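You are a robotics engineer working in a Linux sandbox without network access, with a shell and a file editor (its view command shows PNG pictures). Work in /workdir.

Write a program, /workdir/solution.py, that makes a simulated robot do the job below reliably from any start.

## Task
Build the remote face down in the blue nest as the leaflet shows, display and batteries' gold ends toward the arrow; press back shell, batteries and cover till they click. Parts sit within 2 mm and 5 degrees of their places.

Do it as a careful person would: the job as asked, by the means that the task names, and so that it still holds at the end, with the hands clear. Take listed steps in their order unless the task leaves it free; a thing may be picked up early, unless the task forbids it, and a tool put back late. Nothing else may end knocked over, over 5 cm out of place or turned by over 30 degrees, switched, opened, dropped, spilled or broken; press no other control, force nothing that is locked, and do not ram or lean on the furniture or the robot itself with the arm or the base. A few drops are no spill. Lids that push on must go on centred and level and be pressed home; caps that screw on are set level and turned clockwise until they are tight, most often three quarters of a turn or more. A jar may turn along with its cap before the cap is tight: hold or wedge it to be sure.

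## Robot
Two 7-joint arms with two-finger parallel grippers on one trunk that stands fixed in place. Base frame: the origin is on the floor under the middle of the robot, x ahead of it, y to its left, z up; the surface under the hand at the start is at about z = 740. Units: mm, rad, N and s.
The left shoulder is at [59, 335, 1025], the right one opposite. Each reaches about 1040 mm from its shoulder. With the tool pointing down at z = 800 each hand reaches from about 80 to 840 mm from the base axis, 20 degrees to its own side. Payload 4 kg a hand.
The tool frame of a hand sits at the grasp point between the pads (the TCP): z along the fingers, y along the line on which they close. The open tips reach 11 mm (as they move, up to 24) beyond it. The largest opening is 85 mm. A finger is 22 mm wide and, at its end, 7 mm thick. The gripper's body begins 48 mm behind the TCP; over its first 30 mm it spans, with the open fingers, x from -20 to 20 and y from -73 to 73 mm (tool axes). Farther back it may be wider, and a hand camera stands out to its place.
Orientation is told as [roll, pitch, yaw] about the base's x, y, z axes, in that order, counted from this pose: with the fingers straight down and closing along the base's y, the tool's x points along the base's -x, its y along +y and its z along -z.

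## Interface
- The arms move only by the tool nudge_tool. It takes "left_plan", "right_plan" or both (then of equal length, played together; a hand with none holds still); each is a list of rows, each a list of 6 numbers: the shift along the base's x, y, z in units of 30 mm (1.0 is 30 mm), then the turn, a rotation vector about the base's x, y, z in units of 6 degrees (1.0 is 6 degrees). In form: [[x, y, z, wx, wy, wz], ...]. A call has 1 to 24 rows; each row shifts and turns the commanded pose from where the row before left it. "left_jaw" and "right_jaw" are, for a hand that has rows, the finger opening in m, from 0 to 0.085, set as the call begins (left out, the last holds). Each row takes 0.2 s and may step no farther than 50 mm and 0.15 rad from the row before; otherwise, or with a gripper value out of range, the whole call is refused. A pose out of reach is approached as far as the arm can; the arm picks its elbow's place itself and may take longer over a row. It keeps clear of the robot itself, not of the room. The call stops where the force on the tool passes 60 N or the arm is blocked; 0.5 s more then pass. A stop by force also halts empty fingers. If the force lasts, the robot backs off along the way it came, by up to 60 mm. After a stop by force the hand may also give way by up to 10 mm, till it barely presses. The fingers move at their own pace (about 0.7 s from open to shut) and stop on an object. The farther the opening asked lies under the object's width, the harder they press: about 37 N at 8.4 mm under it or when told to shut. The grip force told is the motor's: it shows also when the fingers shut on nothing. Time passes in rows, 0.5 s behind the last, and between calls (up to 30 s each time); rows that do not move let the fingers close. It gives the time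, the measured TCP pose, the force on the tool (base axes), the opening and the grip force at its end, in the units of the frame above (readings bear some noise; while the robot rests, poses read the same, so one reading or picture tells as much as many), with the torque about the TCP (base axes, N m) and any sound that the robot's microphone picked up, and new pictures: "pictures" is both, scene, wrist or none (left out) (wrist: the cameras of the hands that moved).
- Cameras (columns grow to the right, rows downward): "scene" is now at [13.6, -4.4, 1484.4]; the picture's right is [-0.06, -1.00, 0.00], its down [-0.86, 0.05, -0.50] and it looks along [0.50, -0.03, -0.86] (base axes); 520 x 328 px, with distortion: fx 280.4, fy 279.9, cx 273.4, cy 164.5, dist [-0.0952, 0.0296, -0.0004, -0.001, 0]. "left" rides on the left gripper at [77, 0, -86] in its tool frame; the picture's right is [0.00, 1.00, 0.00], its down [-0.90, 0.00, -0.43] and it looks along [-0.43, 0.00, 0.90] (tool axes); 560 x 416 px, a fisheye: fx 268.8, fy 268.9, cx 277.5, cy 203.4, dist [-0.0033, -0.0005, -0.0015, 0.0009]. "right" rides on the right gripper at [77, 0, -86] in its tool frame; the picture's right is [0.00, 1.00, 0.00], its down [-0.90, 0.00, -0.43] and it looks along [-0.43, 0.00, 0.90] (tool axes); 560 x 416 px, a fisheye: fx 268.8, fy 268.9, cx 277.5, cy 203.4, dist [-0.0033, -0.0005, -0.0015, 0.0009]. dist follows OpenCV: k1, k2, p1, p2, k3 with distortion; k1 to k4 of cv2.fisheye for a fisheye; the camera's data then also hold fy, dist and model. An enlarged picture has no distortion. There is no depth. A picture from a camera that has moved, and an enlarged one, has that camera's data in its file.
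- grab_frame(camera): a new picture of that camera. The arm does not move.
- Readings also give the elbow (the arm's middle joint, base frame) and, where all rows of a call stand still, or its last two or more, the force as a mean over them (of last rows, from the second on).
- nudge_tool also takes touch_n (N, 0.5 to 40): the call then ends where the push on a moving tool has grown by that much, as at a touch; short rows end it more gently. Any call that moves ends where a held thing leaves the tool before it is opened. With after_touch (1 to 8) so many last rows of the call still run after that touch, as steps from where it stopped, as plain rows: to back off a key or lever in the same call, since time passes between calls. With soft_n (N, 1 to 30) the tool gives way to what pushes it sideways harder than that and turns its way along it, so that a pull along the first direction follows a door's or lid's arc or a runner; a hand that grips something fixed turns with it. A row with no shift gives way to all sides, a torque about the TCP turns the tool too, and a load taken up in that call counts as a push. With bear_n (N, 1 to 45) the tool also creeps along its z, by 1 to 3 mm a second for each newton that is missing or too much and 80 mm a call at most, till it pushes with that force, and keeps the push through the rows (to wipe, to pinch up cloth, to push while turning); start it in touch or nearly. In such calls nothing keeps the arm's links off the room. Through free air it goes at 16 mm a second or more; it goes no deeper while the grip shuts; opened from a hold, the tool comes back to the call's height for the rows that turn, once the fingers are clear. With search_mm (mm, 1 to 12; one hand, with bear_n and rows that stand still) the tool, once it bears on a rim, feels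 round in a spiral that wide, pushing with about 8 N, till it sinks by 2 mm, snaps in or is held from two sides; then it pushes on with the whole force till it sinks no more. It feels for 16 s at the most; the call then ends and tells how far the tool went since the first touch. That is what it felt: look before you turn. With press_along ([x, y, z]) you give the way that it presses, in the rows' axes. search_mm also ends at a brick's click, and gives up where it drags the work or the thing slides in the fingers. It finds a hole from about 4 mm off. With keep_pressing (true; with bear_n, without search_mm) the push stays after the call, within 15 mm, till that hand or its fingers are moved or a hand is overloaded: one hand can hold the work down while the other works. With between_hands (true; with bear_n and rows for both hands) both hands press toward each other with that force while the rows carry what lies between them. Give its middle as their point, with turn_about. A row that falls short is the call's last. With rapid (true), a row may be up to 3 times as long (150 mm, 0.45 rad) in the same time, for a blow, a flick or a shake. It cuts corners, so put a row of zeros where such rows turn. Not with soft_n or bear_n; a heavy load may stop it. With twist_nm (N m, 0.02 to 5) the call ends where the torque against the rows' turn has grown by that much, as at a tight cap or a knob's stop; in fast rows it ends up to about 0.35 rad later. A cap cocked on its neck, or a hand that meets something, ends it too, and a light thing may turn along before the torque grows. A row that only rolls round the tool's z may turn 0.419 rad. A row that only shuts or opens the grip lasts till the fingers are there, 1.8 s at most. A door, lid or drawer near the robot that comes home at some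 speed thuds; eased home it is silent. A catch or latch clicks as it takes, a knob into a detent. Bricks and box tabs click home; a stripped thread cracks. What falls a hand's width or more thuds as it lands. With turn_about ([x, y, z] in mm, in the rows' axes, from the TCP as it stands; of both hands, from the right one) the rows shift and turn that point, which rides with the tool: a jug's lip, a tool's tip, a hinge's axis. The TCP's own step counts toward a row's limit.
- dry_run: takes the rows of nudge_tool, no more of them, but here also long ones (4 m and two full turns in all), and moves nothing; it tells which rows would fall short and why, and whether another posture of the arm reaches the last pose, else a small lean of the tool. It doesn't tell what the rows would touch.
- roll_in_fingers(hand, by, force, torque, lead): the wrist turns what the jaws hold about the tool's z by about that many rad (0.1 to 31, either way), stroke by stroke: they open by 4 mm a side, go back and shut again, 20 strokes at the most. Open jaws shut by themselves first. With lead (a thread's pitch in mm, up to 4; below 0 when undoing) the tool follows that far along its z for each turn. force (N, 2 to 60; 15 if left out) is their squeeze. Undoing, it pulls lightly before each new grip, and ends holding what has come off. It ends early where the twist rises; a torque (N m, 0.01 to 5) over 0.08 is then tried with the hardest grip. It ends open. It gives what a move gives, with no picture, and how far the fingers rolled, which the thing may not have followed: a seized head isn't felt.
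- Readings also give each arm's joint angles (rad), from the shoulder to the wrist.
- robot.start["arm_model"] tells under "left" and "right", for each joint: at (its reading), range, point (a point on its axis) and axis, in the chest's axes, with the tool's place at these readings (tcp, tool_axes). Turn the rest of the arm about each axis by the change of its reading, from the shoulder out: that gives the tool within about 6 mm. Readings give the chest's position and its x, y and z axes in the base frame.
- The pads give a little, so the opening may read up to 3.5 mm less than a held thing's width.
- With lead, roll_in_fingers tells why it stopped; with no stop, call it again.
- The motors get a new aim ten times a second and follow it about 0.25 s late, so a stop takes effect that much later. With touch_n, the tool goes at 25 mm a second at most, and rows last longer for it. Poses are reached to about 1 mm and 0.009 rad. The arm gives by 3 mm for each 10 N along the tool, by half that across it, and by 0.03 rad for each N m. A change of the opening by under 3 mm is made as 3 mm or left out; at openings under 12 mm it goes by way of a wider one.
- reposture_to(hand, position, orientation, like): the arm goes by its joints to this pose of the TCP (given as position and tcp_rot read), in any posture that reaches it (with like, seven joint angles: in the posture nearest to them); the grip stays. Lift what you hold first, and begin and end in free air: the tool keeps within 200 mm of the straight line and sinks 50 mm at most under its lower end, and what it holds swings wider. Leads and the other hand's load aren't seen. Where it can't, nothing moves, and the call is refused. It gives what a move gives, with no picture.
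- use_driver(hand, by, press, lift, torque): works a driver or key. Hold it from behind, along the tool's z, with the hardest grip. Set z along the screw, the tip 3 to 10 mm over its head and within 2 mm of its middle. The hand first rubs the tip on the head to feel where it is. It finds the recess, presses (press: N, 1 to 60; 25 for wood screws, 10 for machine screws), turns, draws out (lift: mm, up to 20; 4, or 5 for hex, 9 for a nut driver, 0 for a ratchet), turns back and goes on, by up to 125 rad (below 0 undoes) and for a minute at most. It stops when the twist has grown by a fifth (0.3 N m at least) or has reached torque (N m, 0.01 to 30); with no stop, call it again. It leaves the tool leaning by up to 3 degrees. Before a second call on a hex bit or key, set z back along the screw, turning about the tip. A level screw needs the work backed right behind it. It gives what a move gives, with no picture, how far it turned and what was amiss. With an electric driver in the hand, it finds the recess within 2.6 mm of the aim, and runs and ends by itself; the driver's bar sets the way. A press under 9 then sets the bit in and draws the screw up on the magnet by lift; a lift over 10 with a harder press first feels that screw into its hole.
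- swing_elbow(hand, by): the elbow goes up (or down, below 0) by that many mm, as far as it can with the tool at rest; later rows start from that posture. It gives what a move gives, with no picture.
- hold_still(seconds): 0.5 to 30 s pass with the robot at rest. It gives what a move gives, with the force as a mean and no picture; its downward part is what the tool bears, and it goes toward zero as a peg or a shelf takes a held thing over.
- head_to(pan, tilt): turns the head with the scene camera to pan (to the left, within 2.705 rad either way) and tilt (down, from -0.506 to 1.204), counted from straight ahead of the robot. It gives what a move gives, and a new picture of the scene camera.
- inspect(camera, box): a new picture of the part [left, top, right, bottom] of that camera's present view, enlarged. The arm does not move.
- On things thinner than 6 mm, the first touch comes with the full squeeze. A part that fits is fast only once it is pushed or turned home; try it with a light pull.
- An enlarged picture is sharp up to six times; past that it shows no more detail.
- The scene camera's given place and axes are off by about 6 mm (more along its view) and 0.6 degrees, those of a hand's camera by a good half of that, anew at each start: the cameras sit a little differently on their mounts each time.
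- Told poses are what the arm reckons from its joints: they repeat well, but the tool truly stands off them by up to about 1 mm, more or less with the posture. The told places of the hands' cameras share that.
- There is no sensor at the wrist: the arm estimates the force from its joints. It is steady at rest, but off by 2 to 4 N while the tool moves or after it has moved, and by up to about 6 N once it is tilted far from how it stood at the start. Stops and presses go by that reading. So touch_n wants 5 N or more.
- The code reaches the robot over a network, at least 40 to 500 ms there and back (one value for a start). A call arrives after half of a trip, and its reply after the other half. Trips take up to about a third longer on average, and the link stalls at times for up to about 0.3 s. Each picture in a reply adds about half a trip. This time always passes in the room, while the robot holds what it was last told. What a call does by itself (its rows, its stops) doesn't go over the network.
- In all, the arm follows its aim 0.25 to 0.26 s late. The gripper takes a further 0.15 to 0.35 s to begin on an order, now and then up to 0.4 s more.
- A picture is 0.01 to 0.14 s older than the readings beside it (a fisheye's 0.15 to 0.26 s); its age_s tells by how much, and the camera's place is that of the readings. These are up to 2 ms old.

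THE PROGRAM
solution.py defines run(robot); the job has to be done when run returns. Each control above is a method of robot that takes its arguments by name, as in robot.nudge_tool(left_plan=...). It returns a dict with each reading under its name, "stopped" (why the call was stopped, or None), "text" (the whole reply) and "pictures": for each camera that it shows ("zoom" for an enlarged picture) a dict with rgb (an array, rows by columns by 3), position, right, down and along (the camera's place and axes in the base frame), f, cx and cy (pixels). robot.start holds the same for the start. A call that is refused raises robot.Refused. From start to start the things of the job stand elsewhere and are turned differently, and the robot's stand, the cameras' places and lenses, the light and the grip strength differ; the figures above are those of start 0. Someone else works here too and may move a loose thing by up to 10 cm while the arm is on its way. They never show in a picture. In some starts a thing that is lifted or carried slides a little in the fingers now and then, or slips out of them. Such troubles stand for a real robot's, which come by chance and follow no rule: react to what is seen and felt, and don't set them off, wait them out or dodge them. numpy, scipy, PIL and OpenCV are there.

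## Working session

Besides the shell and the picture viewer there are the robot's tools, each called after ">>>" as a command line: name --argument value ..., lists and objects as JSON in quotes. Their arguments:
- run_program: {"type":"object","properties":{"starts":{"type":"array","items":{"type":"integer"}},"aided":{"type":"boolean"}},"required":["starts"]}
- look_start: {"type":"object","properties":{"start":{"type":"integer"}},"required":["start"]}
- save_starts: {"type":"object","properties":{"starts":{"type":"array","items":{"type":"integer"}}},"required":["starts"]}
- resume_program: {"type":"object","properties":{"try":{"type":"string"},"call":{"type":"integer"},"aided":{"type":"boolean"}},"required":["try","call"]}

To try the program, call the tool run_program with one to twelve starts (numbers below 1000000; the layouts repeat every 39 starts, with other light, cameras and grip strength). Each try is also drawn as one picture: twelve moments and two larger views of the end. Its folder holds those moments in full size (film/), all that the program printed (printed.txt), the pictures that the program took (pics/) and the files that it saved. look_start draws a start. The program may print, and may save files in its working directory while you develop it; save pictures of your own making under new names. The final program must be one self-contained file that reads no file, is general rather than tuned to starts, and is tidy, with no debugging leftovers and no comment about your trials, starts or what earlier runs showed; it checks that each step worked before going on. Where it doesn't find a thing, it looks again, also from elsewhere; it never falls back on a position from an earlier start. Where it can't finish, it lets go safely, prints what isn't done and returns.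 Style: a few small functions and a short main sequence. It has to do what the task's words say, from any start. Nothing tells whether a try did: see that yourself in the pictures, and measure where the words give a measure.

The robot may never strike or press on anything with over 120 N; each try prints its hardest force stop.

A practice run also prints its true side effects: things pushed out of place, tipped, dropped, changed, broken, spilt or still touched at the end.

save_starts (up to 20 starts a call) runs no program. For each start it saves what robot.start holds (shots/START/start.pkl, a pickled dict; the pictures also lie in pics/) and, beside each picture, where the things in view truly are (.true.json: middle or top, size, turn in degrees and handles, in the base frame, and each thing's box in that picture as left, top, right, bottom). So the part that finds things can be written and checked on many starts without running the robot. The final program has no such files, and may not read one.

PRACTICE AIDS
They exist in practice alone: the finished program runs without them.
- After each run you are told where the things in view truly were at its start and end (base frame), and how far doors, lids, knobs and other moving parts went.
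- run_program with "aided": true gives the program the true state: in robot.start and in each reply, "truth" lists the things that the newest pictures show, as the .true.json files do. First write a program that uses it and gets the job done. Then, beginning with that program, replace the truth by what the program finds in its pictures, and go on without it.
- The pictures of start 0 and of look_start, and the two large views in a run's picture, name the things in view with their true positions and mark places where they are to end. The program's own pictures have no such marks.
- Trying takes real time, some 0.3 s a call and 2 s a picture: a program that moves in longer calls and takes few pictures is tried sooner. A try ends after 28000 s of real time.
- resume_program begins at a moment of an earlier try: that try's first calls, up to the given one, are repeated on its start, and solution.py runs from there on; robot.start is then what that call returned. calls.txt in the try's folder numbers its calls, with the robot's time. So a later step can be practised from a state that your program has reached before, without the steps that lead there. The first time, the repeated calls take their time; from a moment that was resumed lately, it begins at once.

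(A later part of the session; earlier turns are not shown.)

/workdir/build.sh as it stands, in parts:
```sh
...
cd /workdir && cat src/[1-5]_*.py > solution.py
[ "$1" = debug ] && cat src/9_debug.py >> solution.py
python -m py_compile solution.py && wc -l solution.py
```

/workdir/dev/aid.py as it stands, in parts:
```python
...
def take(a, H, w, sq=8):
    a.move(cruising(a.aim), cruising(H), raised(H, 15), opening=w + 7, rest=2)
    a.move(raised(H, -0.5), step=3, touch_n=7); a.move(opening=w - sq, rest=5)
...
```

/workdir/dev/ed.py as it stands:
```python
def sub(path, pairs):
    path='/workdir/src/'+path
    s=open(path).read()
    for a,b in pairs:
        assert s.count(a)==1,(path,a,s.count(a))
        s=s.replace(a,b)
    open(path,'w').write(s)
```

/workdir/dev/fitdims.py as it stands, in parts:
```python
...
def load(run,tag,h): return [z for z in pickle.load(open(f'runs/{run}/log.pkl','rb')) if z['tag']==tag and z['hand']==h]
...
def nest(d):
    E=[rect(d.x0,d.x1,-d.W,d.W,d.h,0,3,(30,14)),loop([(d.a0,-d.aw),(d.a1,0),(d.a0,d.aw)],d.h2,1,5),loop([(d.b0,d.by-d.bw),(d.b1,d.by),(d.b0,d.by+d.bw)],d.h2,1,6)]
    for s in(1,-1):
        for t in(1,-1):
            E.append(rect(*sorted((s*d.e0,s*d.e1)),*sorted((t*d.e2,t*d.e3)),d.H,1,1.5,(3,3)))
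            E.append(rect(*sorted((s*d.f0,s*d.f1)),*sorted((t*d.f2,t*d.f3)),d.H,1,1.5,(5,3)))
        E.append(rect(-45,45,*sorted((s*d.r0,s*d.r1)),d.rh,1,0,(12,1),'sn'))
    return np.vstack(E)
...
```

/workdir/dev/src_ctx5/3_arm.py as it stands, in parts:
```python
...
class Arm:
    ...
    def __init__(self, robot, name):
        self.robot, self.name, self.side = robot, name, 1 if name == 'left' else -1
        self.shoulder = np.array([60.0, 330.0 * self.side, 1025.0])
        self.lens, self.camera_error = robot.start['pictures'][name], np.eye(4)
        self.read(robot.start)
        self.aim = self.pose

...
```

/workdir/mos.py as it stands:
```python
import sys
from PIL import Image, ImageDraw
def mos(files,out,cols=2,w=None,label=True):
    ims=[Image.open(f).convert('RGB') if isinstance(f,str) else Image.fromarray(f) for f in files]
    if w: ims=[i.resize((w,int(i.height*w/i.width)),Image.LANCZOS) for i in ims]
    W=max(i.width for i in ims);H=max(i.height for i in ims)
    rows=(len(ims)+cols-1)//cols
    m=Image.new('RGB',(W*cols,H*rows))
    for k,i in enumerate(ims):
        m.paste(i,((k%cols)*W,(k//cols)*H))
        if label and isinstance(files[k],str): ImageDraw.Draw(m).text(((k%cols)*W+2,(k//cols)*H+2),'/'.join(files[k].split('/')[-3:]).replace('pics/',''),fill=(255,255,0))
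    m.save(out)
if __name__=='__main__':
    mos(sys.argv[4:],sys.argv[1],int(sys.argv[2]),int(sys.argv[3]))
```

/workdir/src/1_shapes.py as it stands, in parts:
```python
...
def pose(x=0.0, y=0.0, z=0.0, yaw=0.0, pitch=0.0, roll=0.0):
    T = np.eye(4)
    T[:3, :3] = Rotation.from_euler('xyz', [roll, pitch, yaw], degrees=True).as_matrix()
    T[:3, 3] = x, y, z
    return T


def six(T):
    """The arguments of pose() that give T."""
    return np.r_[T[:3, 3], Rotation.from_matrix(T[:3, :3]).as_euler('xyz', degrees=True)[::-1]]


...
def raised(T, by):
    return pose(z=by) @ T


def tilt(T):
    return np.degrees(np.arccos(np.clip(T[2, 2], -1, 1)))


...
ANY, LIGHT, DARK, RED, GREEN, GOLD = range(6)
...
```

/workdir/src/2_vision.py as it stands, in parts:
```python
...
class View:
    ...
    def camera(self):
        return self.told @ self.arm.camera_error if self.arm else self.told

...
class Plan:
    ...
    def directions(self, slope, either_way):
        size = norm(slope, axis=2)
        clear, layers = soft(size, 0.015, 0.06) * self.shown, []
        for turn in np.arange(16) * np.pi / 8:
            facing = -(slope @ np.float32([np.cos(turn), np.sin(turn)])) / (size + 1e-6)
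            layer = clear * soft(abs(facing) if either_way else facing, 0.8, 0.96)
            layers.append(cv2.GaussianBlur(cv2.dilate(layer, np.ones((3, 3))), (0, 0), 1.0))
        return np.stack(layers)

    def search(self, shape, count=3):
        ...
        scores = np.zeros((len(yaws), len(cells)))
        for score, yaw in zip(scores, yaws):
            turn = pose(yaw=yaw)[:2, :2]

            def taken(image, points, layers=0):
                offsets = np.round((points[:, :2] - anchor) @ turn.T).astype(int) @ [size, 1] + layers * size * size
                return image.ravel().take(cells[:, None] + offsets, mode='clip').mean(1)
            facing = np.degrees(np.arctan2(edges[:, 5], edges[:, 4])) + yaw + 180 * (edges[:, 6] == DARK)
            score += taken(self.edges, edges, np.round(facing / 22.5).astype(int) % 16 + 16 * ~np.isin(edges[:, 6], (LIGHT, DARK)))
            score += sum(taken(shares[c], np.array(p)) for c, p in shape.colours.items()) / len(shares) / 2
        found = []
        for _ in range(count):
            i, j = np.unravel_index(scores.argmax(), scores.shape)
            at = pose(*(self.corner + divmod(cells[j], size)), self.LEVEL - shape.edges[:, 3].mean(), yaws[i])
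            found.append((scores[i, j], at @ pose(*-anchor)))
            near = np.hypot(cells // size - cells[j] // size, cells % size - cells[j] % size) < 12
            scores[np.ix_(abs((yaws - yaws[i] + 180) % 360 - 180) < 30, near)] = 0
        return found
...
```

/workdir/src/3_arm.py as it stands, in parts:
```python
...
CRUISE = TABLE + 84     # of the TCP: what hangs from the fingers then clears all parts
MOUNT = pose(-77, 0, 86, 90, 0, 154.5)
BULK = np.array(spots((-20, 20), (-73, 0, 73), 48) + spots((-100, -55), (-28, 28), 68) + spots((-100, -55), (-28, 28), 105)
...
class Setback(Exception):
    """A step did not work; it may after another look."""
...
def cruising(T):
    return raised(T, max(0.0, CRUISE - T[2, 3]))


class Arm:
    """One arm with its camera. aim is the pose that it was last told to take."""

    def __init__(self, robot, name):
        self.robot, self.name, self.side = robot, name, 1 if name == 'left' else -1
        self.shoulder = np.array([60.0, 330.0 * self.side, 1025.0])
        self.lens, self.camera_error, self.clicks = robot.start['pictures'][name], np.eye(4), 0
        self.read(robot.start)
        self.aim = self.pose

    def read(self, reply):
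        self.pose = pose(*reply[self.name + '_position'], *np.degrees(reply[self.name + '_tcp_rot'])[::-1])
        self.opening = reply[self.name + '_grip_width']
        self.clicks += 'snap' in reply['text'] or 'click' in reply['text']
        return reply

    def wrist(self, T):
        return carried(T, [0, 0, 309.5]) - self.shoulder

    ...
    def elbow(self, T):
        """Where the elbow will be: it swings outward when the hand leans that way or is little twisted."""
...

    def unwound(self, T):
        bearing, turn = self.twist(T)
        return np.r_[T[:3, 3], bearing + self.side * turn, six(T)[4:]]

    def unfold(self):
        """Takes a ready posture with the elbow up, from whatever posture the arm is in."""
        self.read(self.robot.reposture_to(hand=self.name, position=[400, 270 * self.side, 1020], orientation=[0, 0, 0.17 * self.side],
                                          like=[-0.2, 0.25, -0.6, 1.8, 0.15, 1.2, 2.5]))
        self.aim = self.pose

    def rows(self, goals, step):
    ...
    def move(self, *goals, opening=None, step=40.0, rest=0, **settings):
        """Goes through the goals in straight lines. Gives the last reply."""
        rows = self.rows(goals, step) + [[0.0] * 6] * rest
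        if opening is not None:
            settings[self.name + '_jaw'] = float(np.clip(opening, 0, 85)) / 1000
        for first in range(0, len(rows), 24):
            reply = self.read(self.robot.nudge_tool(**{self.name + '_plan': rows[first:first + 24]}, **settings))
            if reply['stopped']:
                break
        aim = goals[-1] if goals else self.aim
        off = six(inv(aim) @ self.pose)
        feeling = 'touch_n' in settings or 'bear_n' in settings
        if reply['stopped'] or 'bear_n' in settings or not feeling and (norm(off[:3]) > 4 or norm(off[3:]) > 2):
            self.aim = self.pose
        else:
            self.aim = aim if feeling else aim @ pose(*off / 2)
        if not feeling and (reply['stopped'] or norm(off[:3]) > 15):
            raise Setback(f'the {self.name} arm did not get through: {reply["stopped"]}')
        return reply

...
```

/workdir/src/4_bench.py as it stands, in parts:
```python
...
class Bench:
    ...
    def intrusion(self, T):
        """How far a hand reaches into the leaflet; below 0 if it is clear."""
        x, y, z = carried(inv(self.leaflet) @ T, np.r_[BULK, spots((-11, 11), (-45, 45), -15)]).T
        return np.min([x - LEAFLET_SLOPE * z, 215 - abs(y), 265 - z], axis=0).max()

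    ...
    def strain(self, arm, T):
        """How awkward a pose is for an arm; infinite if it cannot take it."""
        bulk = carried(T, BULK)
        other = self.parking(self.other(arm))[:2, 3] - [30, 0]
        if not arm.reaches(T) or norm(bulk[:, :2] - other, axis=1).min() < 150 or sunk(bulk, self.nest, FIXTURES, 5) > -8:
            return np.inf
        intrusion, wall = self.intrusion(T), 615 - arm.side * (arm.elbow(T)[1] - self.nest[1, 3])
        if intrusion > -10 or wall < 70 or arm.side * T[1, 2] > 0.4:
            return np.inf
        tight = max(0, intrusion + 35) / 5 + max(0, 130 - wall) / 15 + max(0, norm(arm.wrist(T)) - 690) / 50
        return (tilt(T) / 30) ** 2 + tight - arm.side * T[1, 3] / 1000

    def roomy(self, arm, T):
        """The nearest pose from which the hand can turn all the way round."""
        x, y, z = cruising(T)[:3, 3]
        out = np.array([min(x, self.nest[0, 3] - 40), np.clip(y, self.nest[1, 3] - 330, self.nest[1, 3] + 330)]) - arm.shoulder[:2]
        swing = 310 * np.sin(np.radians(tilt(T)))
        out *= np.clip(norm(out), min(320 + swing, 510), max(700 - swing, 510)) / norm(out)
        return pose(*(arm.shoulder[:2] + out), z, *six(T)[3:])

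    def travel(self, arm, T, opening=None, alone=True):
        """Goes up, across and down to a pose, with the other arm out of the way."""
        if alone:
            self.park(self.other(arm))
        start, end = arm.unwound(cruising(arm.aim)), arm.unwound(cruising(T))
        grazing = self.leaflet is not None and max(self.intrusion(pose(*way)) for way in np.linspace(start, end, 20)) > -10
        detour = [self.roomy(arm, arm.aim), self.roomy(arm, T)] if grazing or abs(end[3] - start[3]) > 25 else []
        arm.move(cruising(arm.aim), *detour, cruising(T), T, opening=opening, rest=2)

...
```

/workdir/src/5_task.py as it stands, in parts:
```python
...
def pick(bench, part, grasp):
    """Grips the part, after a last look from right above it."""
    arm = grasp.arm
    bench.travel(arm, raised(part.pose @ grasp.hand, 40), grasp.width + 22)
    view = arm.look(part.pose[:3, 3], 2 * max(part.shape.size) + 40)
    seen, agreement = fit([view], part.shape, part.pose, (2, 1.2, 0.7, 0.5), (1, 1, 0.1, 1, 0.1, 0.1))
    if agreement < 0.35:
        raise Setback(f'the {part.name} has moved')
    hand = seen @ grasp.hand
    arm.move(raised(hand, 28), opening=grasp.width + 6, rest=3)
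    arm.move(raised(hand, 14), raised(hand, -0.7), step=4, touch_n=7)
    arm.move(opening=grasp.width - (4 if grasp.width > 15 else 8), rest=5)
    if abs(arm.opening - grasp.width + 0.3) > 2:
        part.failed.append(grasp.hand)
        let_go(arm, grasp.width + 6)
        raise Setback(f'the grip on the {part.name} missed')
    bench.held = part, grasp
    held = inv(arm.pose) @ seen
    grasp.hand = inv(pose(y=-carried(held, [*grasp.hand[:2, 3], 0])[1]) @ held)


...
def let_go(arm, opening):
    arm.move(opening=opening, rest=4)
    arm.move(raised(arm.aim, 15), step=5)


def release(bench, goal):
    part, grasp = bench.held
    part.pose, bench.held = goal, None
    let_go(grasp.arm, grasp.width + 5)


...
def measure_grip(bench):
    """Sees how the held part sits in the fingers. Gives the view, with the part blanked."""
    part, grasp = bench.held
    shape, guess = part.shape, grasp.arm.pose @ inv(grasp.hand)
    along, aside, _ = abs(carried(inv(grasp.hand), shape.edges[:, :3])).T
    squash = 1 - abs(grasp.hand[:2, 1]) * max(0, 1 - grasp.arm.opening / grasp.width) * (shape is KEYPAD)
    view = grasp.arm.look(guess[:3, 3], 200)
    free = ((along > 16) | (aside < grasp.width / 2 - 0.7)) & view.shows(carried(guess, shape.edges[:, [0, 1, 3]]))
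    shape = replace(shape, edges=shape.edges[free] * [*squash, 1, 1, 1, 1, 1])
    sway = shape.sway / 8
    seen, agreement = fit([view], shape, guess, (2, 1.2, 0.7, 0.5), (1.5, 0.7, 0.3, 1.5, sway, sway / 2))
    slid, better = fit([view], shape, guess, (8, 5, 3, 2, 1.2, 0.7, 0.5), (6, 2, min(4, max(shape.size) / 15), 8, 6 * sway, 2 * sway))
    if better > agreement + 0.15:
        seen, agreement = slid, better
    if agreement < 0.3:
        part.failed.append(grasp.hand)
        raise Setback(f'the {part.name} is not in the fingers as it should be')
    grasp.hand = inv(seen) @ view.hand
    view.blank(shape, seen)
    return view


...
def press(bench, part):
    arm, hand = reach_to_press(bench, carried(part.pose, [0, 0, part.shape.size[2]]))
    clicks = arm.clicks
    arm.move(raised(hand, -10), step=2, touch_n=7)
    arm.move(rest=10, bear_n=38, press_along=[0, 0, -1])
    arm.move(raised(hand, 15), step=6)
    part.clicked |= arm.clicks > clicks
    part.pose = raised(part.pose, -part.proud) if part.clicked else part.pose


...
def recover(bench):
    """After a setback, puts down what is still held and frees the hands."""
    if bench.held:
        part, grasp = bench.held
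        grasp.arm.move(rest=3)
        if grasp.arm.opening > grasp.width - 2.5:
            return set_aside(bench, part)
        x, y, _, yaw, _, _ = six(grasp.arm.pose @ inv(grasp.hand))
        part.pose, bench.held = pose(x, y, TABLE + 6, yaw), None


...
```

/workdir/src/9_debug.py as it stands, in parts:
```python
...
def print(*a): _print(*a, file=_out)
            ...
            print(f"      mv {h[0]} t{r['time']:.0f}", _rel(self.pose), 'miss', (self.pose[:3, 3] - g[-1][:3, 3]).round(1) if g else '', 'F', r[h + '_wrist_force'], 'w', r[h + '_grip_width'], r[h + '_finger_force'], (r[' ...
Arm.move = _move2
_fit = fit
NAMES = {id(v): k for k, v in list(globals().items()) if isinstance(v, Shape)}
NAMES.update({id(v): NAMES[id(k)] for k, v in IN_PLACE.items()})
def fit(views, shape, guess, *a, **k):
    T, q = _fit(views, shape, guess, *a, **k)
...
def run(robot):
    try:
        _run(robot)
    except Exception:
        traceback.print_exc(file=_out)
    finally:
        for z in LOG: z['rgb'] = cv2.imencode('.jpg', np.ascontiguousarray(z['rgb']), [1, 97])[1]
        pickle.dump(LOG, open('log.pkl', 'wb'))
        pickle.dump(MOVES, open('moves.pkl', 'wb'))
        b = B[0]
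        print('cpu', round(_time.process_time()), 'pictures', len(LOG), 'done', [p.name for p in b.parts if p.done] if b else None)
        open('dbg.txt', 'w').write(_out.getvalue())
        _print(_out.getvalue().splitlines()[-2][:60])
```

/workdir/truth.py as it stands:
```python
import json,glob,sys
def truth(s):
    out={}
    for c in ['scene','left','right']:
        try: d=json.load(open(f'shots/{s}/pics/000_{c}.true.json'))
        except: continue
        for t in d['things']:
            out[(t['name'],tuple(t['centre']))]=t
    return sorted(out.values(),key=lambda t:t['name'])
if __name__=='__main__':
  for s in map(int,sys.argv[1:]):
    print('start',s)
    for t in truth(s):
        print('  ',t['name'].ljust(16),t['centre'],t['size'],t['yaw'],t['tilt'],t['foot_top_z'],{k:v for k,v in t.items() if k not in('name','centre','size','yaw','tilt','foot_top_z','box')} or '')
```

```bash
cd /workdir && python - <<'EOF'
exec(open('dev/ed.py').read())
sub('2_vision.py',[
("layers.append(cv2.GaussianBlur(cv2.dilate(layer, np.ones((3, 3))), (0, 0), 1.0))","layers.append(cv2.GaussianBlur(cv2.dilate(np.uint8(255 * layer), np.ones((3, 3))), (0, 0), 1.0))"),
("            score += taken(self.edges, edges, np.round(facing / 22.5).astype(int) % 16 + 16 * ~np.isin(edges[:, 6], (LIGHT, DARK)))\n",
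 "            layers = np.round(facing / 22.5).astype(int) % 16 + 16 * ~np.isin(edges[:, 6], (LIGHT, DARK))\n            score += taken(self.edges, edges, layers) / 255\n"),
])
sub('5_task.py',[("""    arm.move(raised(hand, -10), step=2, touch_n=7)
    arm.move(rest=10, bear_n=38, press_along=[0, 0, -1])
""","""    arm.move(raised(hand, -38), step=2, touch_n=36)
""")])
sub('3_arm.py',[("""        feeling = 'touch_n' in settings or 'bear_n' in settings
        if reply['stopped'] or 'bear_n' in settings or not""","""        feeling = 'touch_n' in settings
        if reply['stopped'] or not""")])
sub('9_debug.py',[("print('cpu', round(_time.process_time()),","print('cpu', round(_time.process_time()), 'MB', __import__('resource').getrusage(0).ru_maxrss // 1024,")])
EOF
./lg.sh 036_start25 "stand_up" 70 200
```

```text
stand_up infrared window 
 set_aside infrared window 
 pick infrared window ('right', ([2.5, 0. , 24.8, -0. , 0. , 0. ]), 18, (1.1))
 fit pick FALLEN_WINDOW [44] q1.00 [34.5 -281.5 -8.2 176.4 -0.2 0.7] d [0. -0.3 -0. 0.2 0. -0. ]
 mv r t304 [32.4 -281.3 16. 176.3 -0.2 0.5] miss [0.3 -0.3 0.1] F [1.5, 0.0, 1.4] w 23.9 0.2 
 mv r t306 [32.3 -281.5 16.3 176.3 -0.2 0.5] miss F [0.7, 1.1, 1.3] w 18.1 22.0 
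 mv r t320 [-253.4 -9.2 12.3 0.3 0. -0.1] miss [-0.7 0.4 2.8] F [1.6, -0.9, 2.0] w 18.1 21.8 !touch
 mv r t322 [-253.3 -9.2 12.3 0.3 0. -0.1] miss F [1.7, -0.9, 1.2] w 23.2 0.0 
locate infrared window 
 => infrared window FALLEN_WINDOW [-255.3 -9.3 -11.9 0.8 -0.6 -0.3] 
stand_up infrared window 
 pick infrared window ('left', ([-19.3, 0. , 18.4, 180. , 68. , 0. ]), 18, (15.6))
 mv l t341 [-261.6 59.5 132.8 131.5 47.1 0.8] miss [13.2 69. 86.5] F [0.9, 0.1, 0.6] w 40.5 0.0 
Setback: the left arm did not get through: None
locate infrared window 
 => infrared window FALLEN_WINDOW [-256.2 -9.9 -12.3 0.4 -1.2 0. ] 
stand_up infrared window 
 pick infrared window ('right', ([-19.3, 0. , 18.6, 180. , 68. , 0. ]), 18, (16.1))
 mv l t352 [-306.2 142.4 180.6 73.9 0.1 -0.2] miss [-1.2 -132.7 -87.4] F [2.5, -1.8, 1.8] w 85.3 0.1 
Setback: the left arm did not get through: None
locate infrared window 
 => infrared window FALLEN_WINDOW [-256.4 -9.8 -12.4 0.5 -1.2 -0.2] 
stand_up infrared window 
 pick infrared window ('right', ([-19.3, -0. , 18.7, 180. , 68. , 0. ]), 18, (18.1))
 mv l t362 [-305.5 140.4 179.6 74.1 0.2 0.1] miss [-0.5 -134.7 -88.4] F [2.5, -0.4, 2.0] w 85.3 0.0 
Setback: the left arm did not get through: None
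locate infrared window 
 => infrared window FALLEN_WINDOW [-256.2 -9.9 -12.3 0.4 -1.5 -0.1] 
stand_up infrared window 
 pick infrared window ('right', ([-19.3, -0. , 18.6, 180. , 68. , 0. ]), 18, (16.6))
 mv l t373 [-306.5 142. 179.9 73.7 0.1 -0.2] miss [-1.5 -133.1 -88.1] F [2.7, -1.4, 1.3] w 85.3 0.1 
Setback: the left arm did not get through: None
locate infrared window 
 => infrared window FALLEN_WINDOW [-256.3 -9.9 -12.4 0.4 -1.5 -0.3] 
stand_up infrared window 
 pick infrared window ('right', ([-19.3, -0. , 18.8, 180. , 68. , 0. ]), 18, (18.5))
 mv l t383 [-305.8 140.9 179.6 73.8 0.2 -0.3] miss [-0.8 -134.2 -88.4] F [2.9, -1.5, 1.8] w 85.3 0.1 
Setback: the left arm did not get through: None
locate infrared window 
 => infrared window FALLEN_WINDOW [-256.4 -9.7 -12. 0.4 -1.9 -0.1] 
stand_up infrared window 
 pick infrared window ('left', ([-19.3, 0. , 18.4, 180. , 68. , 0. ]), 18, (15.8))
 fit pick FALLEN_WINDOW [57] q0.96 [-255.7 -10.3 -12. 0.4 -1.9 -0.1] d [0.7 -0.6 -0. -0. 0. 0. ]
 mv l t402 [-275.3 -10.8 8.5 -179. 69.6 0.4] miss [0.4 -0.4 3.5] F [2.4, 0.7, 1.1] w 23.7 0.1 !touch
 mv l t404 [-275.9 -10.9 9.1 -179.2 69.9 0.5] miss F [2.8, 0.4, 0.7] w 18.1 21.0 
 mv l t413 [-240.2 -9.6 16.3 -179.8 -13.3 0.1] miss [-0.1 -0.1 3.4] F [1.4, 1.5, 2.9] w 18.1 21.7 !touch
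 mv l t416 [-240.2 -9.6 16.3 -179.8 -13.3 0.1] miss F [1.5, 1.3, 2.1] w 23.2 0.1 
locate infrared window 
 => infrared window WINDOW [-256.2 -9.7 -12.9 0.2 -0.9 0.7] 
pick infrared window ('left', ([-1.4, 0. , 29.5, 0. , 12. , -0. ]), 18, (0.5))
 mv l t430 [-288.4 -12.1 74.3 77.1 4.8 0.2] miss [-30.3 -2.1 17.7] F [2.9, -2.0, 1.4] w 40.5 0.0 
Setback: the left arm did not get through: None
locate infrared window 
 => infrared window WINDOW [-256.2 -9.7 -12.5 0.2 0. 0.2] 
pick infrared window ('left', ([1.4, -0. , 29.5, 0. , -12. , -0. ]), 18, (0.5))
 mv l t444 [-287.1 -12.7 73.9 76.3 -5.5 0.1] miss [-32.3 -2.8 16.9] F [3.5, -1.3, -1.0] w 39.6 0.0 
Setback: the left arm did not get through: None
locate infrared window 
 => infrared window WINDOW [-256.4 -9.7 -13.4 0.2 -0.1 -0.1] 
pick infrared window ('left', ([-1.4, 0. , 29.5, -0. , 12. , 0. ]), 18, (0.5))
 mv l t457 [-288.4 -12.3 74. 76.9 5.3 -0.4] miss [-30.5 -2.7 17.9] F [1.8, -1.1, 0.8] w 40.0 0.0 
Setback: the left arm did not get through: None
locate infrared window 
 => infrared window WINDOW [-256.4 -9.5 -13. 0.1 -0.6 1. ] 
pick infrared window ('left', ([-1.4, 0. , 29.5, -0. , 12. , 0. ]), 18, (0.5))
 mv l t471 [-289.1 -11. 73.4 77. 4.8 0.4] miss [-31. -0.9 16.9] F [2.2, -0.7, 0.2] w 40.0 0.1 
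Setback: the left arm did not get through: None
locate infrared window 
 => infrared window WINDOW [-256.4 -9.5 -12.8 0. 0.7 1.3] 
pick infrared window ('left', ([1.4, 0. , 29.5, 0. , -12. , -0. ]), 18, (0.5))
```

```bash
cd /workdir && cat > dev/mv.py <<'EOF'
exec(open('/workdir/dev/off.py').read())
M=pickle.load(open(f'/workdir/runs/{sys.argv[1]}/moves.pkl','rb'))
np.set_printoptions(precision=2,suppress=True,linewidth=200)
for i,(h,T,e,q,n,*t) in list(enumerate(M))[int(sys.argv[2]):int(sys.argv[3])]:
    print(i,h[0],six(T).round().astype(int),np.round(e).astype(int),np.array(q),*t)
EOF
python dev/mv.py 036_start25 0 999 | awk '/\[ *4[01][0-9] +-?[0-9] /{c++} c>0' | sed -E 's/ +/ /g' | head -64; python - <<'EOF'
import pickle
s=pickle.load(open('/workdir/shots/25/start.pkl','rb'))
for j in s['arm_model']['left']['joints'] if isinstance(s['arm_model']['left'],dict) and 'joints' in s['arm_model']['left'] else s['arm_model']['left'].items(): print(j)
EOF
```

```text
109 l [ 400 -1 760 -179 70 0] [ 257 -22 1146] [ 1.08 1.28 -0.44 2.11 -1.26 -1.68 -0.07]
110 l [ 399 -1 761 -179 70 1] [ 255 -23 1145] [ 1.08 1.29 -0.44 2.11 -1.25 -1.69 -0.08]
111 l [ 399 -1 773 -179 70 1] [ 254 -19 1158] [ 1.08 1.25 -0.44 2.13 -1.26 -1.68 -0.07]
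112 l [ 435 1 790 -180 -13 0] [ 445 294 1190] [ 0.12 1.18 -1.13 1.42 -2.28 -1.28 1.84]
113 l [ 435 0 768 -180 -13 0] [ 451 291 1176] [ 0.12 1.22 -1.11 1.42 -2.26 -1.26 1.84]
114 l [ 435 0 768 -180 -13 0] [ 451 291 1176] [ 0.12 1.22 -1.11 1.42 -2.26 -1.26 1.84]
115 l [ 435 0 784 -180 -13 0] [ 448 293 1185] [ 0.12 1.2 -1.13 1.42 -2.27 -1.28 1.84]
116 l [419 57 829 138 0 1] [ 423 358 1236] [-0.05 1.06 -1.3 1.77 -2.05 -1.23 2.31]
117 l [362 -5 829 137 0 0] [ 417 286 1244] [ 0.15 1.04 -1.27 1.77 -2.07 -1.21 2.13]
118 l [386 -2 826 77 5 0] [479 293 999] [ 0.12 1.65 -1.99 1.77 -1.58 -1.91 3.06]
119 l [418 57 829 138 0 0] [ 472 365 1103] [-0.06 1.4 -1.7 1.78 -1.76 -1.66 2.14]
120 l [361 -5 828 137 0 0] [ 471 288 1108] [ 0.13 1.39 -1.68 1.77 -1.78 -1.64 1.97]
121 l [388 -3 826 76 -6 0] [ 472 243 1011] [ 0.24 1.62 -1.95 1.66 -1.57 -2.05 3.06]
122 l [419 57 829 137 0 0] [ 470 368 1111] [-0.06 1.38 -1.68 1.78 -1.78 -1.64 2.15]
123 l [362 -5 828 137 0 0] [ 469 292 1118] [ 0.12 1.36 -1.66 1.78 -1.79 -1.61 1.97]
124 l [386 -3 826 77 5 0] [478 291 990] [ 0.13 1.67 -2.02 1.78 -1.55 -1.93 3.06]
125 l [418 57 828 138 0 0] [ 475 364 1089] [-0.05 1.43 -1.74 1.77 -1.74 -1.7 2.14]
126 l [361 -5 828 137 0 0] [ 472 287 1098] [ 0.13 1.41 -1.71 1.77 -1.76 -1.67 1.95]
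127 l [386 -1 825 77 5 0] [477 287 984] [ 0.14 1.68 -2.04 1.77 -1.55 -1.96 3.06]
128 l [419 57 828 138 0 0] [ 476 362 1083] [-0.05 1.45 -1.76 1.77 -1.73 -1.72 2.13]
129 l [362 -5 828 138 0 0] [ 474 286 1090] [ 0.14 1.43 -1.74 1.77 -1.74 -1.7 1.94]
130 l [387 -3 811 76 -5 0] [471 246 993] [ 0.24 1.66 -1.96 1.68 -1.53 -2.05 3.06]
131 l [419 57 829 137 0 0] [ 471 365 1109] [-0.06 1.38 -1.68 1.77 -1.78 -1.64 2.16]
132 l [362 -4 828 137 0 0] [ 469 290 1115] [ 0.13 1.37 -1.66 1.77 -1.79 -1.62 1.97]
133 l [388 -2 827 76 -5 1] [ 472 246 1009] [ 0.24 1.62 -1.96 1.66 -1.57 -2.05 3.06]
134 l [418 57 828 137 0 0] [ 471 365 1111] [-0.06 1.38 -1.68 1.77 -1.78 -1.64 2.15]
135 l [362 -5 828 137 0 0] [ 469 289 1118] [ 0.13 1.36 -1.66 1.77 -1.79 -1.61 1.97]
136 l [388 -2 827 76 -5 0] [ 472 246 1008] [ 0.23 1.62 -1.96 1.67 -1.56 -2.05 3.06]
137 l [388 -1 827 76 -5 0] [ 472 247 1008] [ 0.23 1.62 -1.96 1.67 -1.56 -2.05 3.06]
('at', [-0.12531, 0.49986, -0.67405, 1.44217, 0.31416, 1.30882, 2.57157])
('range', [[-3.05433, 3.05433], [-2.19911, 2.19911], [-3.05433, 3.05433], [0.03491, 2.53073], [-3.05433, 3.05433], [-2.04204, 2.04204], [-3.05433, 3.05433]])
('point', [[60.0, 330.0, -128.4], [59.3, 335.3, 0.0], [158.6, 354.3, 184.6], [255.8, 361.5, 371.2], [422.4, 247.4, 319.1], [508.4, 192.0, 291.7], [508.3, 191.8, 124.3]])
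('axis', [[0.0, 0.0, -1.0], [-0.1249, 0.9922, 0.0], [0.4756, 0.0599, 0.8776], [0.4459, 0.8436, -0.2992], [0.8131, -0.5215, -0.2589], [0.5397, 0.8418, -0.0007], [-0.0002, -0.0007, -1.0]])
('slides', [False, False, False, False, False, False, False])
('tcp', [508.3, 191.7, -17.8])
('tool_axes', [[-1.0, 0.0001, 0.0002], [0.0001, 1.0, -0.0007], [-0.0002, -0.0007, -1.0]])
```

```bash
cd /workdir && python - <<'EOF'
exec(open('dev/ed.py').read())
sub('3_arm.py',[
('''    """One arm with its camera. aim is the pose that it was last told to take."""''',
 '''    """One arm with its camera. aim is the pose that it was last told to take; awry, that it needs a new posture."""'''),
("""        self.lens, self.camera_error, self.clicks = robot.start['pictures'][name], np.eye(4), 0
""","""        self.lens, self.camera_error = robot.start['pictures'][name], np.eye(4)
        self.clicks, self.awry = 0, False
"""),
("""        self.clicks += 'snap' in reply['text'] or 'click' in reply['text']
""","""        self.clicks += 'snap' in reply['text'] or 'click' in reply['text']
        self.awry |= reply[self.name + '_joint angles'][5] < 0
"""),
('''    def unwound(self, T):''','''    def bend(self, T):
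        """By how much the hand points lower than the forearm. The wrist cannot be led through 0."""
        forearm = self.shoulder + self.wrist(T) - self.elbow(T)
        left = np.cross([0, 0, 1], self.wrist(T)) / norm(self.wrist(T)[:2])
        return np.degrees(np.arctan2(np.cross(T[:3, 2], forearm) @ left, -T[:3, 2] @ forearm))

    def unwound(self, T):'''),
('''    def unfold(self):
        """Takes a ready posture with the elbow up, from whatever posture the arm is in."""
        self.read(self.robot.reposture_to(hand=self.name, position=[400, 270 * self.side, 1020], orientation=[0, 0, 0.17 * self.side],
                                          like=[-0.2, 0.25, -0.6, 1.8, 0.15, 1.2, 2.5]))
        self.aim = self.pose
''','''    def reposture(self, T, like):
        self.awry = False
        self.read(self.robot.reposture_to(hand=self.name, position=T[:3, 3].tolist(),
                                          orientation=np.radians(six(T)[:2:-1]).tolist(), like=like))
        self.aim = self.pose

    def unfold(self):
        self.reposture(pose(400, 270 * self.side, 1020, 10 * self.side), ELBOW_UP)
'''),
("""        if not feeling and (reply['stopped'] or norm(off[:3]) > 15):
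""","""        if not feeling and (reply['stopped'] or norm(off[:3]) > 15 or norm(off[3:]) > 10):
            self.awry |= not reply['stopped']
"""),
("""MOUNT = pose""","""ELBOW_UP = [-0.2, 0.25, -0.6, 1.8, 0.15, 1.2, 2.5]
WRIST_BACK = [1.1, 1.0, -0.4, 2.1, -1.2, -1.5, 0.0]
MOUNT = pose"""),
])
sub('4_bench.py',[
("""        intrusion, wall = self.intrusion(T), 615 - arm.side * (arm.elbow(T)[1] - self.nest[1, 3])
        if intrusion > -10 or wall < 70 or arm.side * T[1, 2] > 0.4:
            return np.inf
""","""        intrusion, wall, bend = self.intrusion(T), 615 - arm.side * (arm.elbow(T)[1] - self.nest[1, 3]), arm.bend(T)
        if intrusion > -10 or wall < 70 or arm.side * T[1, 2] > 0.4 or not (10 < bend < 110 or -110 < bend < -50):
            return np.inf
"""),
("""        start, end = arm.unwound(cruising(arm.aim)), arm.unwound(cruising(T))
""","""        if arm.awry or arm.bend(T) < 0:
            arm.move(cruising(arm.aim), raised(self.roomy(arm, arm.aim), 80), step=20, touch_n=30)
            arm.unfold()
        if arm.bend(T) < 0:
            arm.reposture(raised(T, 100), WRIST_BACK)
        start, end = arm.unwound(cruising(arm.aim)), arm.unwound(cruising(T))
"""),
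])
sub('5_task.py',[
("""    arm = grasp.arm
    bench.travel(arm, raised(part.pose @ grasp.hand, 40), grasp.width + 22)
""","""    arm = grasp.arm
    part.failed.append(grasp.hand)
    bench.travel(arm, raised(part.pose @ grasp.hand, 40), grasp.width + 22)
"""),
("""        part.failed.append(grasp.hand)
        let_go(arm, grasp.width + 6)
""","""        let_go(arm, grasp.width + 6)
"""),
("""        part.failed.append(grasp.hand)
        raise Setback(f'the {part.name} is not in""","""        raise Setback(f'the {part.name} is not in"""),
("""    part.pose, bench.held = goal, None
    let_go""","""    part.pose, bench.held = goal, None
    part.failed.pop()
    let_go"""),
])
sub('9_debug.py',[("Arm.move = _move2","""Arm.move = _move2
_rep = Arm.reposture
def _rep2(self, T, like):
    _rep(self, T, like); print('      reposture', self.name, six(self.pose).round(), self.reply[self.name + '_joint angles'], self.reply['stopped'])
Arm.reposture = _rep2""")])
EOF
cat > /tmp/t.py <<'EOF'
exec(open('/workdir/dev/off.py').read()); exec(open('/workdir/src/3_arm.py').read())
R=[]
for f in glob.glob('/workdir/runs/036*/moves.pkl'):
    for h,T,e,q,n in pickle.load(open(f,'rb')):
        a=Arm.__new__(Arm); a.side=1 if h=='left' else -1; a.shoulder=np.array([60,330.*a.side,1025])
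        R.append((a.bend(T),np.degrees(q[5]),np.degrees(q[4]),*(a.elbow(T)-e),tilt(T)))
R=np.array(R); ok=R[:,1]>0
print(np.percentile(R[ok,0]-R[ok,1],[1,10,50,90,99])); print(R[ok][np.argsort(R[ok,0])[:60:6]]); print(R[~ok][::8]); print(np.percentile(R[ok,4],[1,10,50,90,99]))
EOF
python /tmp/t.py
```

```text
[-6.36 -3.8  -0.85  0.59  0.97]
[[ 28.32  34.72 -42.11  -1.15 -10.95  -4.67   1.64]
 [ 29.58  29.91  10.89   4.36  14.59  -1.67   0.8 ]
 [ 32.82  37.3  -33.98   0.95  -3.91  -2.03   3.67]
 [ 33.73  35.58 -24.52   0.53   5.31   1.62  12.1 ]
 [ 34.65  39.08 -32.77   1.    -2.17  -1.39   3.67]
 [ 36.15  37.87 -25.78  -0.04 -12.66  -3.93   6.17]
 [ 37.27  39.08 -23.61   0.72   7.55   1.41  12.1 ]
 [ 38.51  41.71  28.59 -20.11  21.47   7.93   0.11]
 [ 39.75  39.99  -4.93  -2.71  -3.75  -0.15   0.17]
 [ 41.38  43.49  23.2  -11.17 -12.53   4.53   0.23]]
[[ -35.47  -56.21  -48.59 -165.68 -238.56  185.33   47.1 ]
 [  43.01  -90.58 -104.11 -288.37 -180.05  235.44    0.18]
 [  -5.09  -99.92  -72.31 -401.51  -32.29  -66.21   69.67]
 [  42.52  -70.42 -117.51 -199.72 -211.81  130.85    0.53]
 [  38.44 -110.81  -88.92 -236.64 -120.76  379.57    5.29]
 [  42.99  -92.82 -102.79 -289.52 -179.33  248.91    0.33]]
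[-48.57 -37.63  -7.62  24.69  67.6 ]
```

```bash
cd /workdir && python - <<'EOF'
exec(open('dev/ed.py').read())
sub('4_bench.py',[
("""        intrusion, wall, bend = self.intrusion(T), 615 - arm.side * (arm.elbow(T)[1] - self.nest[1, 3]), arm.bend(T)
        if intrusion > -10 or wall < 70 or arm.side * T[1, 2] > 0.4 or not (10 < bend < 110 or -110 < bend < -50):
""","""        intrusion, wall = self.intrusion(T), 615 - arm.side * (arm.elbow(T)[1] - self.nest[1, 3])
        if intrusion > -10 or wall < 70 or arm.side * T[1, 2] > 0.4 or not (10 < arm.bend(T) < 110 or lying(T)):
"""),
("if arm.awry or arm.bend(T) < 0:","if arm.awry or lying(T):"),
("        if arm.bend(T) < 0:\n","        if lying(T):\n"),
])
sub('3_arm.py',[("class Arm:","""def lying(T):
    return tilt(T) > 55


class Arm:""")])
sub('5_task.py',[
("    part.failed.pop()\n    let_go","    let_go"),
("    bench.held = part, grasp\n","    bench.held = part, grasp\n    part.failed.pop()\n"),
("        grasp.arm.move(rest=3)\n","        part.failed.append(grasp.hand)\n        grasp.arm.move(rest=3)\n"),
])
EOF
./build.sh debug; for s in 3 30 26 1; do echo == $s; grep -E "Setback|=>|set_aside|slot" runs/036_start$s/dbg.txt | sed -E 's/ +/ /g' | awk '/back shell BACK.*off/{c++} c<2' | cut -c1-130; done
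```

```text
1364 solution.py
== 3
 => front shell FRONT [-42.4 157.1 -0.4 -53.3 0. -0.1] 
 => front shell FRONT [-0. -0.3 -0.1 0. -0. -0.1] off [-0. -0.3 -0.1 0. -0. -0.1]
 => display DISPLAY [ 54.9 215.2 -0.2 4. -0.3 0. ] 
 => display DISPLAY [45.1 -0.3 0.5 0. -0.8 0.2] off [-0.4 -0.2 -0.2 0. -0.8 0.2]
 => keypad KEYPAD [-149.2 125. -12. 83.3 0.4 -0.3] 
 => keypad KEYPAD [-12.9 -0.3 -0.7 0. -0.2 -0.7] off [-0.4 -0. 0.2 0. -0.2 -0.7]
 => infrared window WINDOW [ -17.5 -248.9 -7.6 178.3 -0.6 -0.2] 
 => infrared window WINDOW [ 72.9 -0.7 2.2 -178.9 0.3 -0.3] off [-0.3 0.4 0.2 1.1 0.3 -0.3]
 => circuit board BOARD [ -72.9 322.6 -8.3 -139. 0. -1. ] 
 => circuit board BOARD [-0.8 -0.6 4.8 -0.2 0.3 -0.2] off [ 0.2 -0.3 -0.2 -0.2 0.3 -0.2]
 => back shell BACK [-129.3 -75.4 -9.5 -17.4 -0.9 -1.4] 
 => back shell BACK [-0.1 -0.6 5.5 0.1 0.3 -0.1] off [-0.1 -0.3 0.9 0.1 0.3 -0.1]
Setback: the left arm did not get through: None
== 30
 => front shell FRONT [-144.8 190.8 -10.2 -121.8 0.6 1.6] 
 => front shell FRONT [ 0.2 -0.1 -0.2 -0. -0.1 0. ] off [ 0.2 -0.1 -0.2 -0. -0.1 0. ]
 => display DISPLAY [ 50. 215.2 0.3 0.1 -0.2 0.5] 
 => display DISPLAY [45.7 -0.2 0.6 0.3 0. -0.5] off [ 0.1 -0. -0.1 0.4 0. -0.5]
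 => keypad KEYPAD [-168.6 -39.2 -11.7 144.1 0.2 0.6] 
 => keypad KEYPAD [-12.7 -0.4 -0.9 0.2 -0.3 -0.1] off [-0.2 -0.1 0. 0.2 -0.3 -0.1]
 => infrared window WINDOW [ -1.1 -285.5 -8. 161. -0.1 0. ] 
 => infrared window WINDOW [ 72.6 -0.4 2. -179.8 1.2 0.1] off [-0.1 0.1 0. 0.3 1.2 0.1]
 => circuit board BOARD [ -9.4 371.9 -6. 101.9 5.2 0.4] 
 => circuit board BOARD [-0.5 -0.4 4.5 -0. 0.3 -0. ] off [ 0.7 -0.1 -0.5 -0. 0.3 -0. ]
 => back shell BACK [ 0.1 -134.7 -8.1 0. 0.6 0.1] 
 => back shell BACK [-0.8 -0.3 5.6 0. 0.2 0.1] off [-0.6 -0. 1. -0. 0.2 0.1]
Setback: the right arm did not get through: None
== 26
 => front shell FRONT [-175.3 48.9 -12.2 52.4 -0.3 0.6] 
Setback: the left arm did not get through: stopped in row 4 (left hand): the held thing left the tool; the commanded pose is now t
 => front shell FRONT [-0.3 -0. -0. -0. -0.2 0.3] off [-0.3 -0. -0. -0. -0.2 0.3]
 => display DISPLAY [ 51.5 219.4 -0.2 -2.6 -1.3 0.5] 
 => display DISPLAY [45.7 -0.4 0.9 -0.7 -0.2 0.3] off [ 0. -0. 0.2 -0.7 -0.2 0.3]
 => keypad KEYPAD [-121.5 182.6 -9.6 -123.3 3.8 0.2] 
 => keypad KEYPAD [-12.7 -1.7 2.5 0.1 0.3 0.4] off [-0.1 -1.9 3.4 0.2 0.3 0.4]
 => keypad KEYPAD [-13.1 0.2 -0.6 -0. 0.1 -0.5] off [-0.5 -0.1 0.3 -0.1 0.1 -0.5]
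 => infrared window WINDOW [ 4.7 -258.6 -7.8 -167.9 -0.4 0.3] 
 => infrared window WINDOW [72.9 0.7 2. -0.3 -0.6 0. ] off [ 0.2 0.2 0. -0.3 -0.6 0. ]
 => circuit board BOARD [ 22.4 307.9 -0.5 -18. -0.2 -0. ] 
 => circuit board BOARD [-0.6 0.7 4.6 0.1 0.3 0.1] off [ 0.2 0.2 -0.4 0. 0.3 0.1]
 => back shell BACK [ 14.9 -107.4 -7.1 10.4 0.3 2.9] 
 => back shell BACK [ 0.5 -0. 5.8 0.1 0.2 -0.2] off [ 0.3 -0.5 1.2 0.1 0.2 -0.2]
Setback: the left arm did not get through: None
== 1
 => front shell FRONT [-27.7 153.1 -0.1 2.4 0.2 0.3] 
 => keypad KEYPAD [ -6.1 20. 0.7 -53.8 1.9 1.5] off [ 6.9 20. 1.6 -53.8 1.9 1.5]
set_aside keypad 
 => front shell FRONT [-27.5 153.5 -0.2 2.5 -0.3 0.3] 
 => front shell FRONT [ 0.1 -0. -0. -0. -0.1 -0. ] off [ 0.1 -0. -0. -0. -0.1 -0. ]
 => display DISPLAY [ 49.3 216.6 0.2 1.2 -1. 0.2] 
 => display DISPLAY [45.3 -0.5 0.7 0.5 -0.8 0.5] off [-0.3 -0.2 0. 0.5 -0.8 0.5]
 => keypad KEYPAD [-205.1 -60.8 -12.1 -0. -0.1 -0.1] 
 => keypad KEYPAD [-13. -0.3 -0.6 0.1 0.1 -0.6] off [-0.3 -0. 0.3 0.1 0.1 -0.6]
 => infrared window WINDOW [ 15.3 -294.7 -8.1 -8.8 -0.8 0.6] 
 => infrared window WINDOW [ 72.6 -0.9 1.3 180. -0.1 0. ] off [-0. 0.5 -0.7 -0.1 -0.1 0. ]
 => circuit board BOARD [-129.9 -17.4 -12.1 101.4 -0.1 0.1] 
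 => circuit board BOARD [-1. -0.2 4.8 0. 0.3 -0.5] off [ 0.1 0.1 -0.2 -0. 0.3 -0.5]
 => back shell BACK [ 0.3 -134.9 -8.1 0.1 0.4 0.4] 
 => back shell BACK [ 0.4 -0. 5.6 0.4 0.4 -0.5] off [ 0.5 0.3 1. 0.3 0.4 -0.5]
Setback: the right arm did not get through: None
```

>>> run_program --starts '[25,2,3,5,22,9]'

```text
start 25: the program ran to its end; ended at 664 s after 278 calls; force stops 0; side effects: none; picture: runs/037_start25/film.png
truly, at the start (base frame, mm): front shell middle [593.0, 290.0, 753.0], turned 121.0 degrees; rubber keypad middle [497.0, 50.0, 743.0], turned -108.0 degrees; display middle [725.0, 225.0, 754.0], turned -90.0 degrees; circuit board middle [772.0, 314.0, 750.0], turned 152.0 degrees; infrared window middle [710.0, -272.0, 746.0], turned -94.0 degrees; back shell middle [485.0, -222.0, 749.0], turned 11.0 degrees; small battery middle [627.0, -206.0, 757.0], turned -90.0 degrees; small battery middle [627.0, -281.0, 757.0], turned -90.0 degrees; battery cover middle [492.0, -64.0, 743.0], turned -52.0 degrees
truly, at the end (base frame, mm): front shell middle [675.0, 10.0, 756.0], turned -90.0 degrees; rubber keypad middle [662.0, 10.0, 754.0], turned -90.0 degrees; display middle [721.0, 10.0, 755.0], turned -90.0 degrees; circuit board middle [772.0, 314.0, 750.0], turned 152.0 degrees; infrared window middle [446.0, 21.0, 742.0], turned -91.0 degrees; back shell middle [485.0, -222.0, 749.0], turned 11.0 degrees; small battery middle [627.0, -206.0, 757.0], turned -90.0 degrees; small battery middle [627.0, -281.0, 757.0], turned -90.0 degrees; battery cover middle [492.0, -64.0, 743.0], turned -52.0 degrees
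Not in place: infrared window, circuit board, back shell, fi

start 2: the program ran to its end; ended at 514 s after 289 calls; force stops 0; side effects: none; picture: runs/037_start2/film.png
truly, at the start (base frame, mm): front shell middle [478.0, 120.0, 744.0], turned -163.0 degrees; rubber keypad middle [678.0, 401.0, 743.0], turned -80.0 degrees; display middle [674.0, 221.0, 754.0], turned -84.0 degrees; circuit board middle [662.0, 87.0, 751.0], turned -88.0 degrees; infrared window middle [697.0, -254.0, 749.0], turned -82.0 degrees; back shell middle [469.0, -110.0, 751.0], turned -82.0 degrees; small battery middle [577.0, -206.0, 757.0], turned -90.0 degrees; small battery middle [577.0, -281.0, 757.0], turned -90.0 degrees; battery cover middle [475.0, -338.0, 743.0], turned -136.0 degrees; leaflet middle [865.0, 55.0, 873.0], turned -88.0 degrees
truly, at the end (base frame, mm): front shell middle [625.0, 10.0, 756.0], turned -90.0 degrees; rubber keypad middle [612.0, 10.0, 754.0], turned -90.0 degrees; display middle [670.0, 10.0, 755.0], turned -90.0 degrees; circuit board middle [625.0, 10.0, 763.0], turned -90.0 degrees; infrared window middle [698.0, 10.0, 759.0], turned -90.0 degrees; back shell middle [625.0, 10.0, 765.0], turned -90.0 degrees; small battery middle [579.0, -2.0, 766.0], turned -91.0 degrees; small battery middle [579.0, 22.0, 766.0], turned -91.0 degrees; battery cover middle [580.0, 10.0, 770.0], turned -90.0 degrees
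The remote is built.

start 3: the program ran to its end; ended at 708 s after 314 calls; force stops 0; side effects: none; picture: runs/037_start3/film.png
truly, at the start (base frame, mm): front shell middle [582.0, 267.0, 756.0], turned -143.0 degrees; rubber keypad middle [475.0, 235.0, 743.0], turned -7.0 degrees; display middle [679.0, 325.0, 754.0], turned -86.0 degrees; circuit board middle [551.0, 432.0, 750.0], turned 131.0 degrees; infrared window middle [609.0, -139.0, 749.0], turned -92.0 degrees; back shell middle [496.0, 35.0, 751.0], turned -107.0 degrees; small battery middle [577.0, -106.0, 757.0], turned -90.0 degrees; small battery middle [577.0, -181.0, 757.0], turned -90.0 degrees; battery cover middle [524.0, -273.0, 743.0], turned 173.0 degrees
truly, at the end (base frame, mm): front shell middle [625.0, 110.0, 756.0], turned -90.0 degrees; rubber keypad middle [612.0, 110.0, 754.0], turned -90.0 degrees; display middle [670.0, 110.0, 755.0], turned -90.0 degrees; circuit board middle [624.0, 110.0, 763.0], turned -90.0 degrees; back shell middle [625.0, 110.0, 765.0], turned -90.0 degrees; small battery middle [579.0, 98.0, 766.0], turned -91.0 degrees; small battery middle [579.0, 122.0, 766.0], turned -90.0 degrees; battery cover middle [580.0, 110.0, 770.0], turned 89.0 degrees
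The remote is built.

start 5: the program ran to its end; ended at 357 s after 180 calls; force stops 0; side effects: none; picture: runs/037_start5/film.png
truly, at the start (base frame, mm): front shell middle [631.0, 332.0, 744.0], turned 82.0 degrees; rubber keypad middle [686.0, -88.0, 755.0], turned -143.0 degrees; display middle [725.0, 125.0, 754.0], turned -90.0 degrees; circuit board middle [625.0, 150.0, 757.0], turned -121.0 degrees; infrared window middle [699.0, -357.0, 749.0], turned -94.0 degrees; back shell middle [489.0, -69.0, 749.0], turned 24.0 degrees; small battery middle [627.0, -306.0, 757.0], turned -90.0 degrees; small battery middle [627.0, -381.0, 757.0], turned -90.0 degrees; battery cover middle [706.0, -278.0, 752.0], turned 46.0 degrees
truly, at the end (base frame, mm): front shell middle [456.0, -245.0, 744.0], turned -90.0 degrees; rubber keypad middle [490.0, 70.0, 743.0], turned -90.0 degrees; display middle [501.0, -245.0, 743.0], turned -90.0 degrees; circuit board middle [625.0, 150.0, 757.0], turned -121.0 degrees; infrared window middle [699.0, -357.0, 749.0], turned -94.0 degrees; back shell middle [489.0, -69.0, 749.0], turned 24.0 degrees; small battery middle [627.0, -306.0, 757.0], turned -90.0 degrees; small battery middle [627.0, -381.0, 757.0], turned -90.0 degrees; battery cover middle [706.0, -278.0, 752.0], turned 46.0 degrees
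Not in place: front shell, display, keypad, infrared window,

start 22: the program ran to its end; ended at 724 s after 363 calls; force stops 0; side effects: none; picture: runs/037_start22/film.png
truly, at the start (base frame, mm): front shell middle [554.0, 163.0, 750.0], turned 109.0 degrees; rubber keypad middle [719.0, 251.0, 755.0], turned -175.0 degrees; display middle [706.0, 326.0, 753.0], turned -100.0 degrees; circuit board middle [552.0, 389.0, 752.0], turned 90.0 degrees; back shell middle [621.0, 13.0, 754.0], turned 101.0 degrees; small battery middle [627.0, -106.0, 757.0], turned -90.0 degrees; small battery middle [627.0, -181.0, 757.0], turned -90.0 degrees; battery cover middle [894.0, -144.0, 743.0], turned -172.0 degrees
truly, at the end (base frame, mm): front shell middle [675.0, 110.0, 756.0], turned -90.0 degrees; rubber keypad middle [662.0, 110.0, 754.0], turned -90.0 degrees; display middle [721.0, 110.0, 755.0], turned -88.0 degrees; circuit board middle [674.0, 110.0, 764.0], turned -90.0 degrees; back shell middle [675.0, 110.0, 765.0], turned -90.0 degrees; small battery middle [629.0, 98.0, 766.0], turned -91.0 degrees; small battery middle [629.0, 122.0, 766.0], turned -91.0 degrees; battery cover middle [630.0, 110.0, 770.0], turned 90.0 degrees
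The remote is built.

start 9: the program ran to its end; ended at 1350 s after 683 calls; force stops 0; side effects: none; picture: runs/037_start9/film.png
truly, at the start (base frame, mm): front shell middle [655.0, 141.0, 756.0], turned -105.0 degrees; rubber keypad middle [582.0, 422.0, 743.0], turned 83.0 degrees; display middle [650.0, 220.0, 752.0], turned -88.0 degrees; circuit board middle [730.0, 272.0, 750.0], turned -88.0 degrees; infrared window middle [628.0, -250.0, 749.0], turned -121.0 degrees; back shell middle [463.0, -120.0, 751.0], turned 64.0 degrees; small battery middle [577.0, -206.0, 757.0], turned -90.0 degrees; small battery middle [577.0, -281.0, 757.0], turned -90.0 degrees; battery cover middle [717.0, -103.0, 746.0], turned 40.0 degrees
truly, at the end (base frame, mm): front shell middle [625.0, 10.0, 756.0], turned -90.0 degrees; rubber keypad middle [564.0, 520.0, 743.0], turned 82.0 degrees; display middle [671.0, 11.0, 755.0], turned -90.0 degrees; circuit board middle [730.0, 272.0, 750.0], turned -88.0 degrees; infrared window middle [628.0, -250.0, 749.0], turned -121.0 degrees; back shell middle [463.0, -120.0, 751.0], turned 64.0 degrees; small battery middle [577.0, -206.0, 757.0], turned -90.0 degrees; small battery middle [577.0, -281.0, 757.0], turned -90.0 degrees; battery cover middle [717.0, -103.0, 746.0], turned 40.0 degrees
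Not in place: keypad, infrared window, circuit board, back s
```

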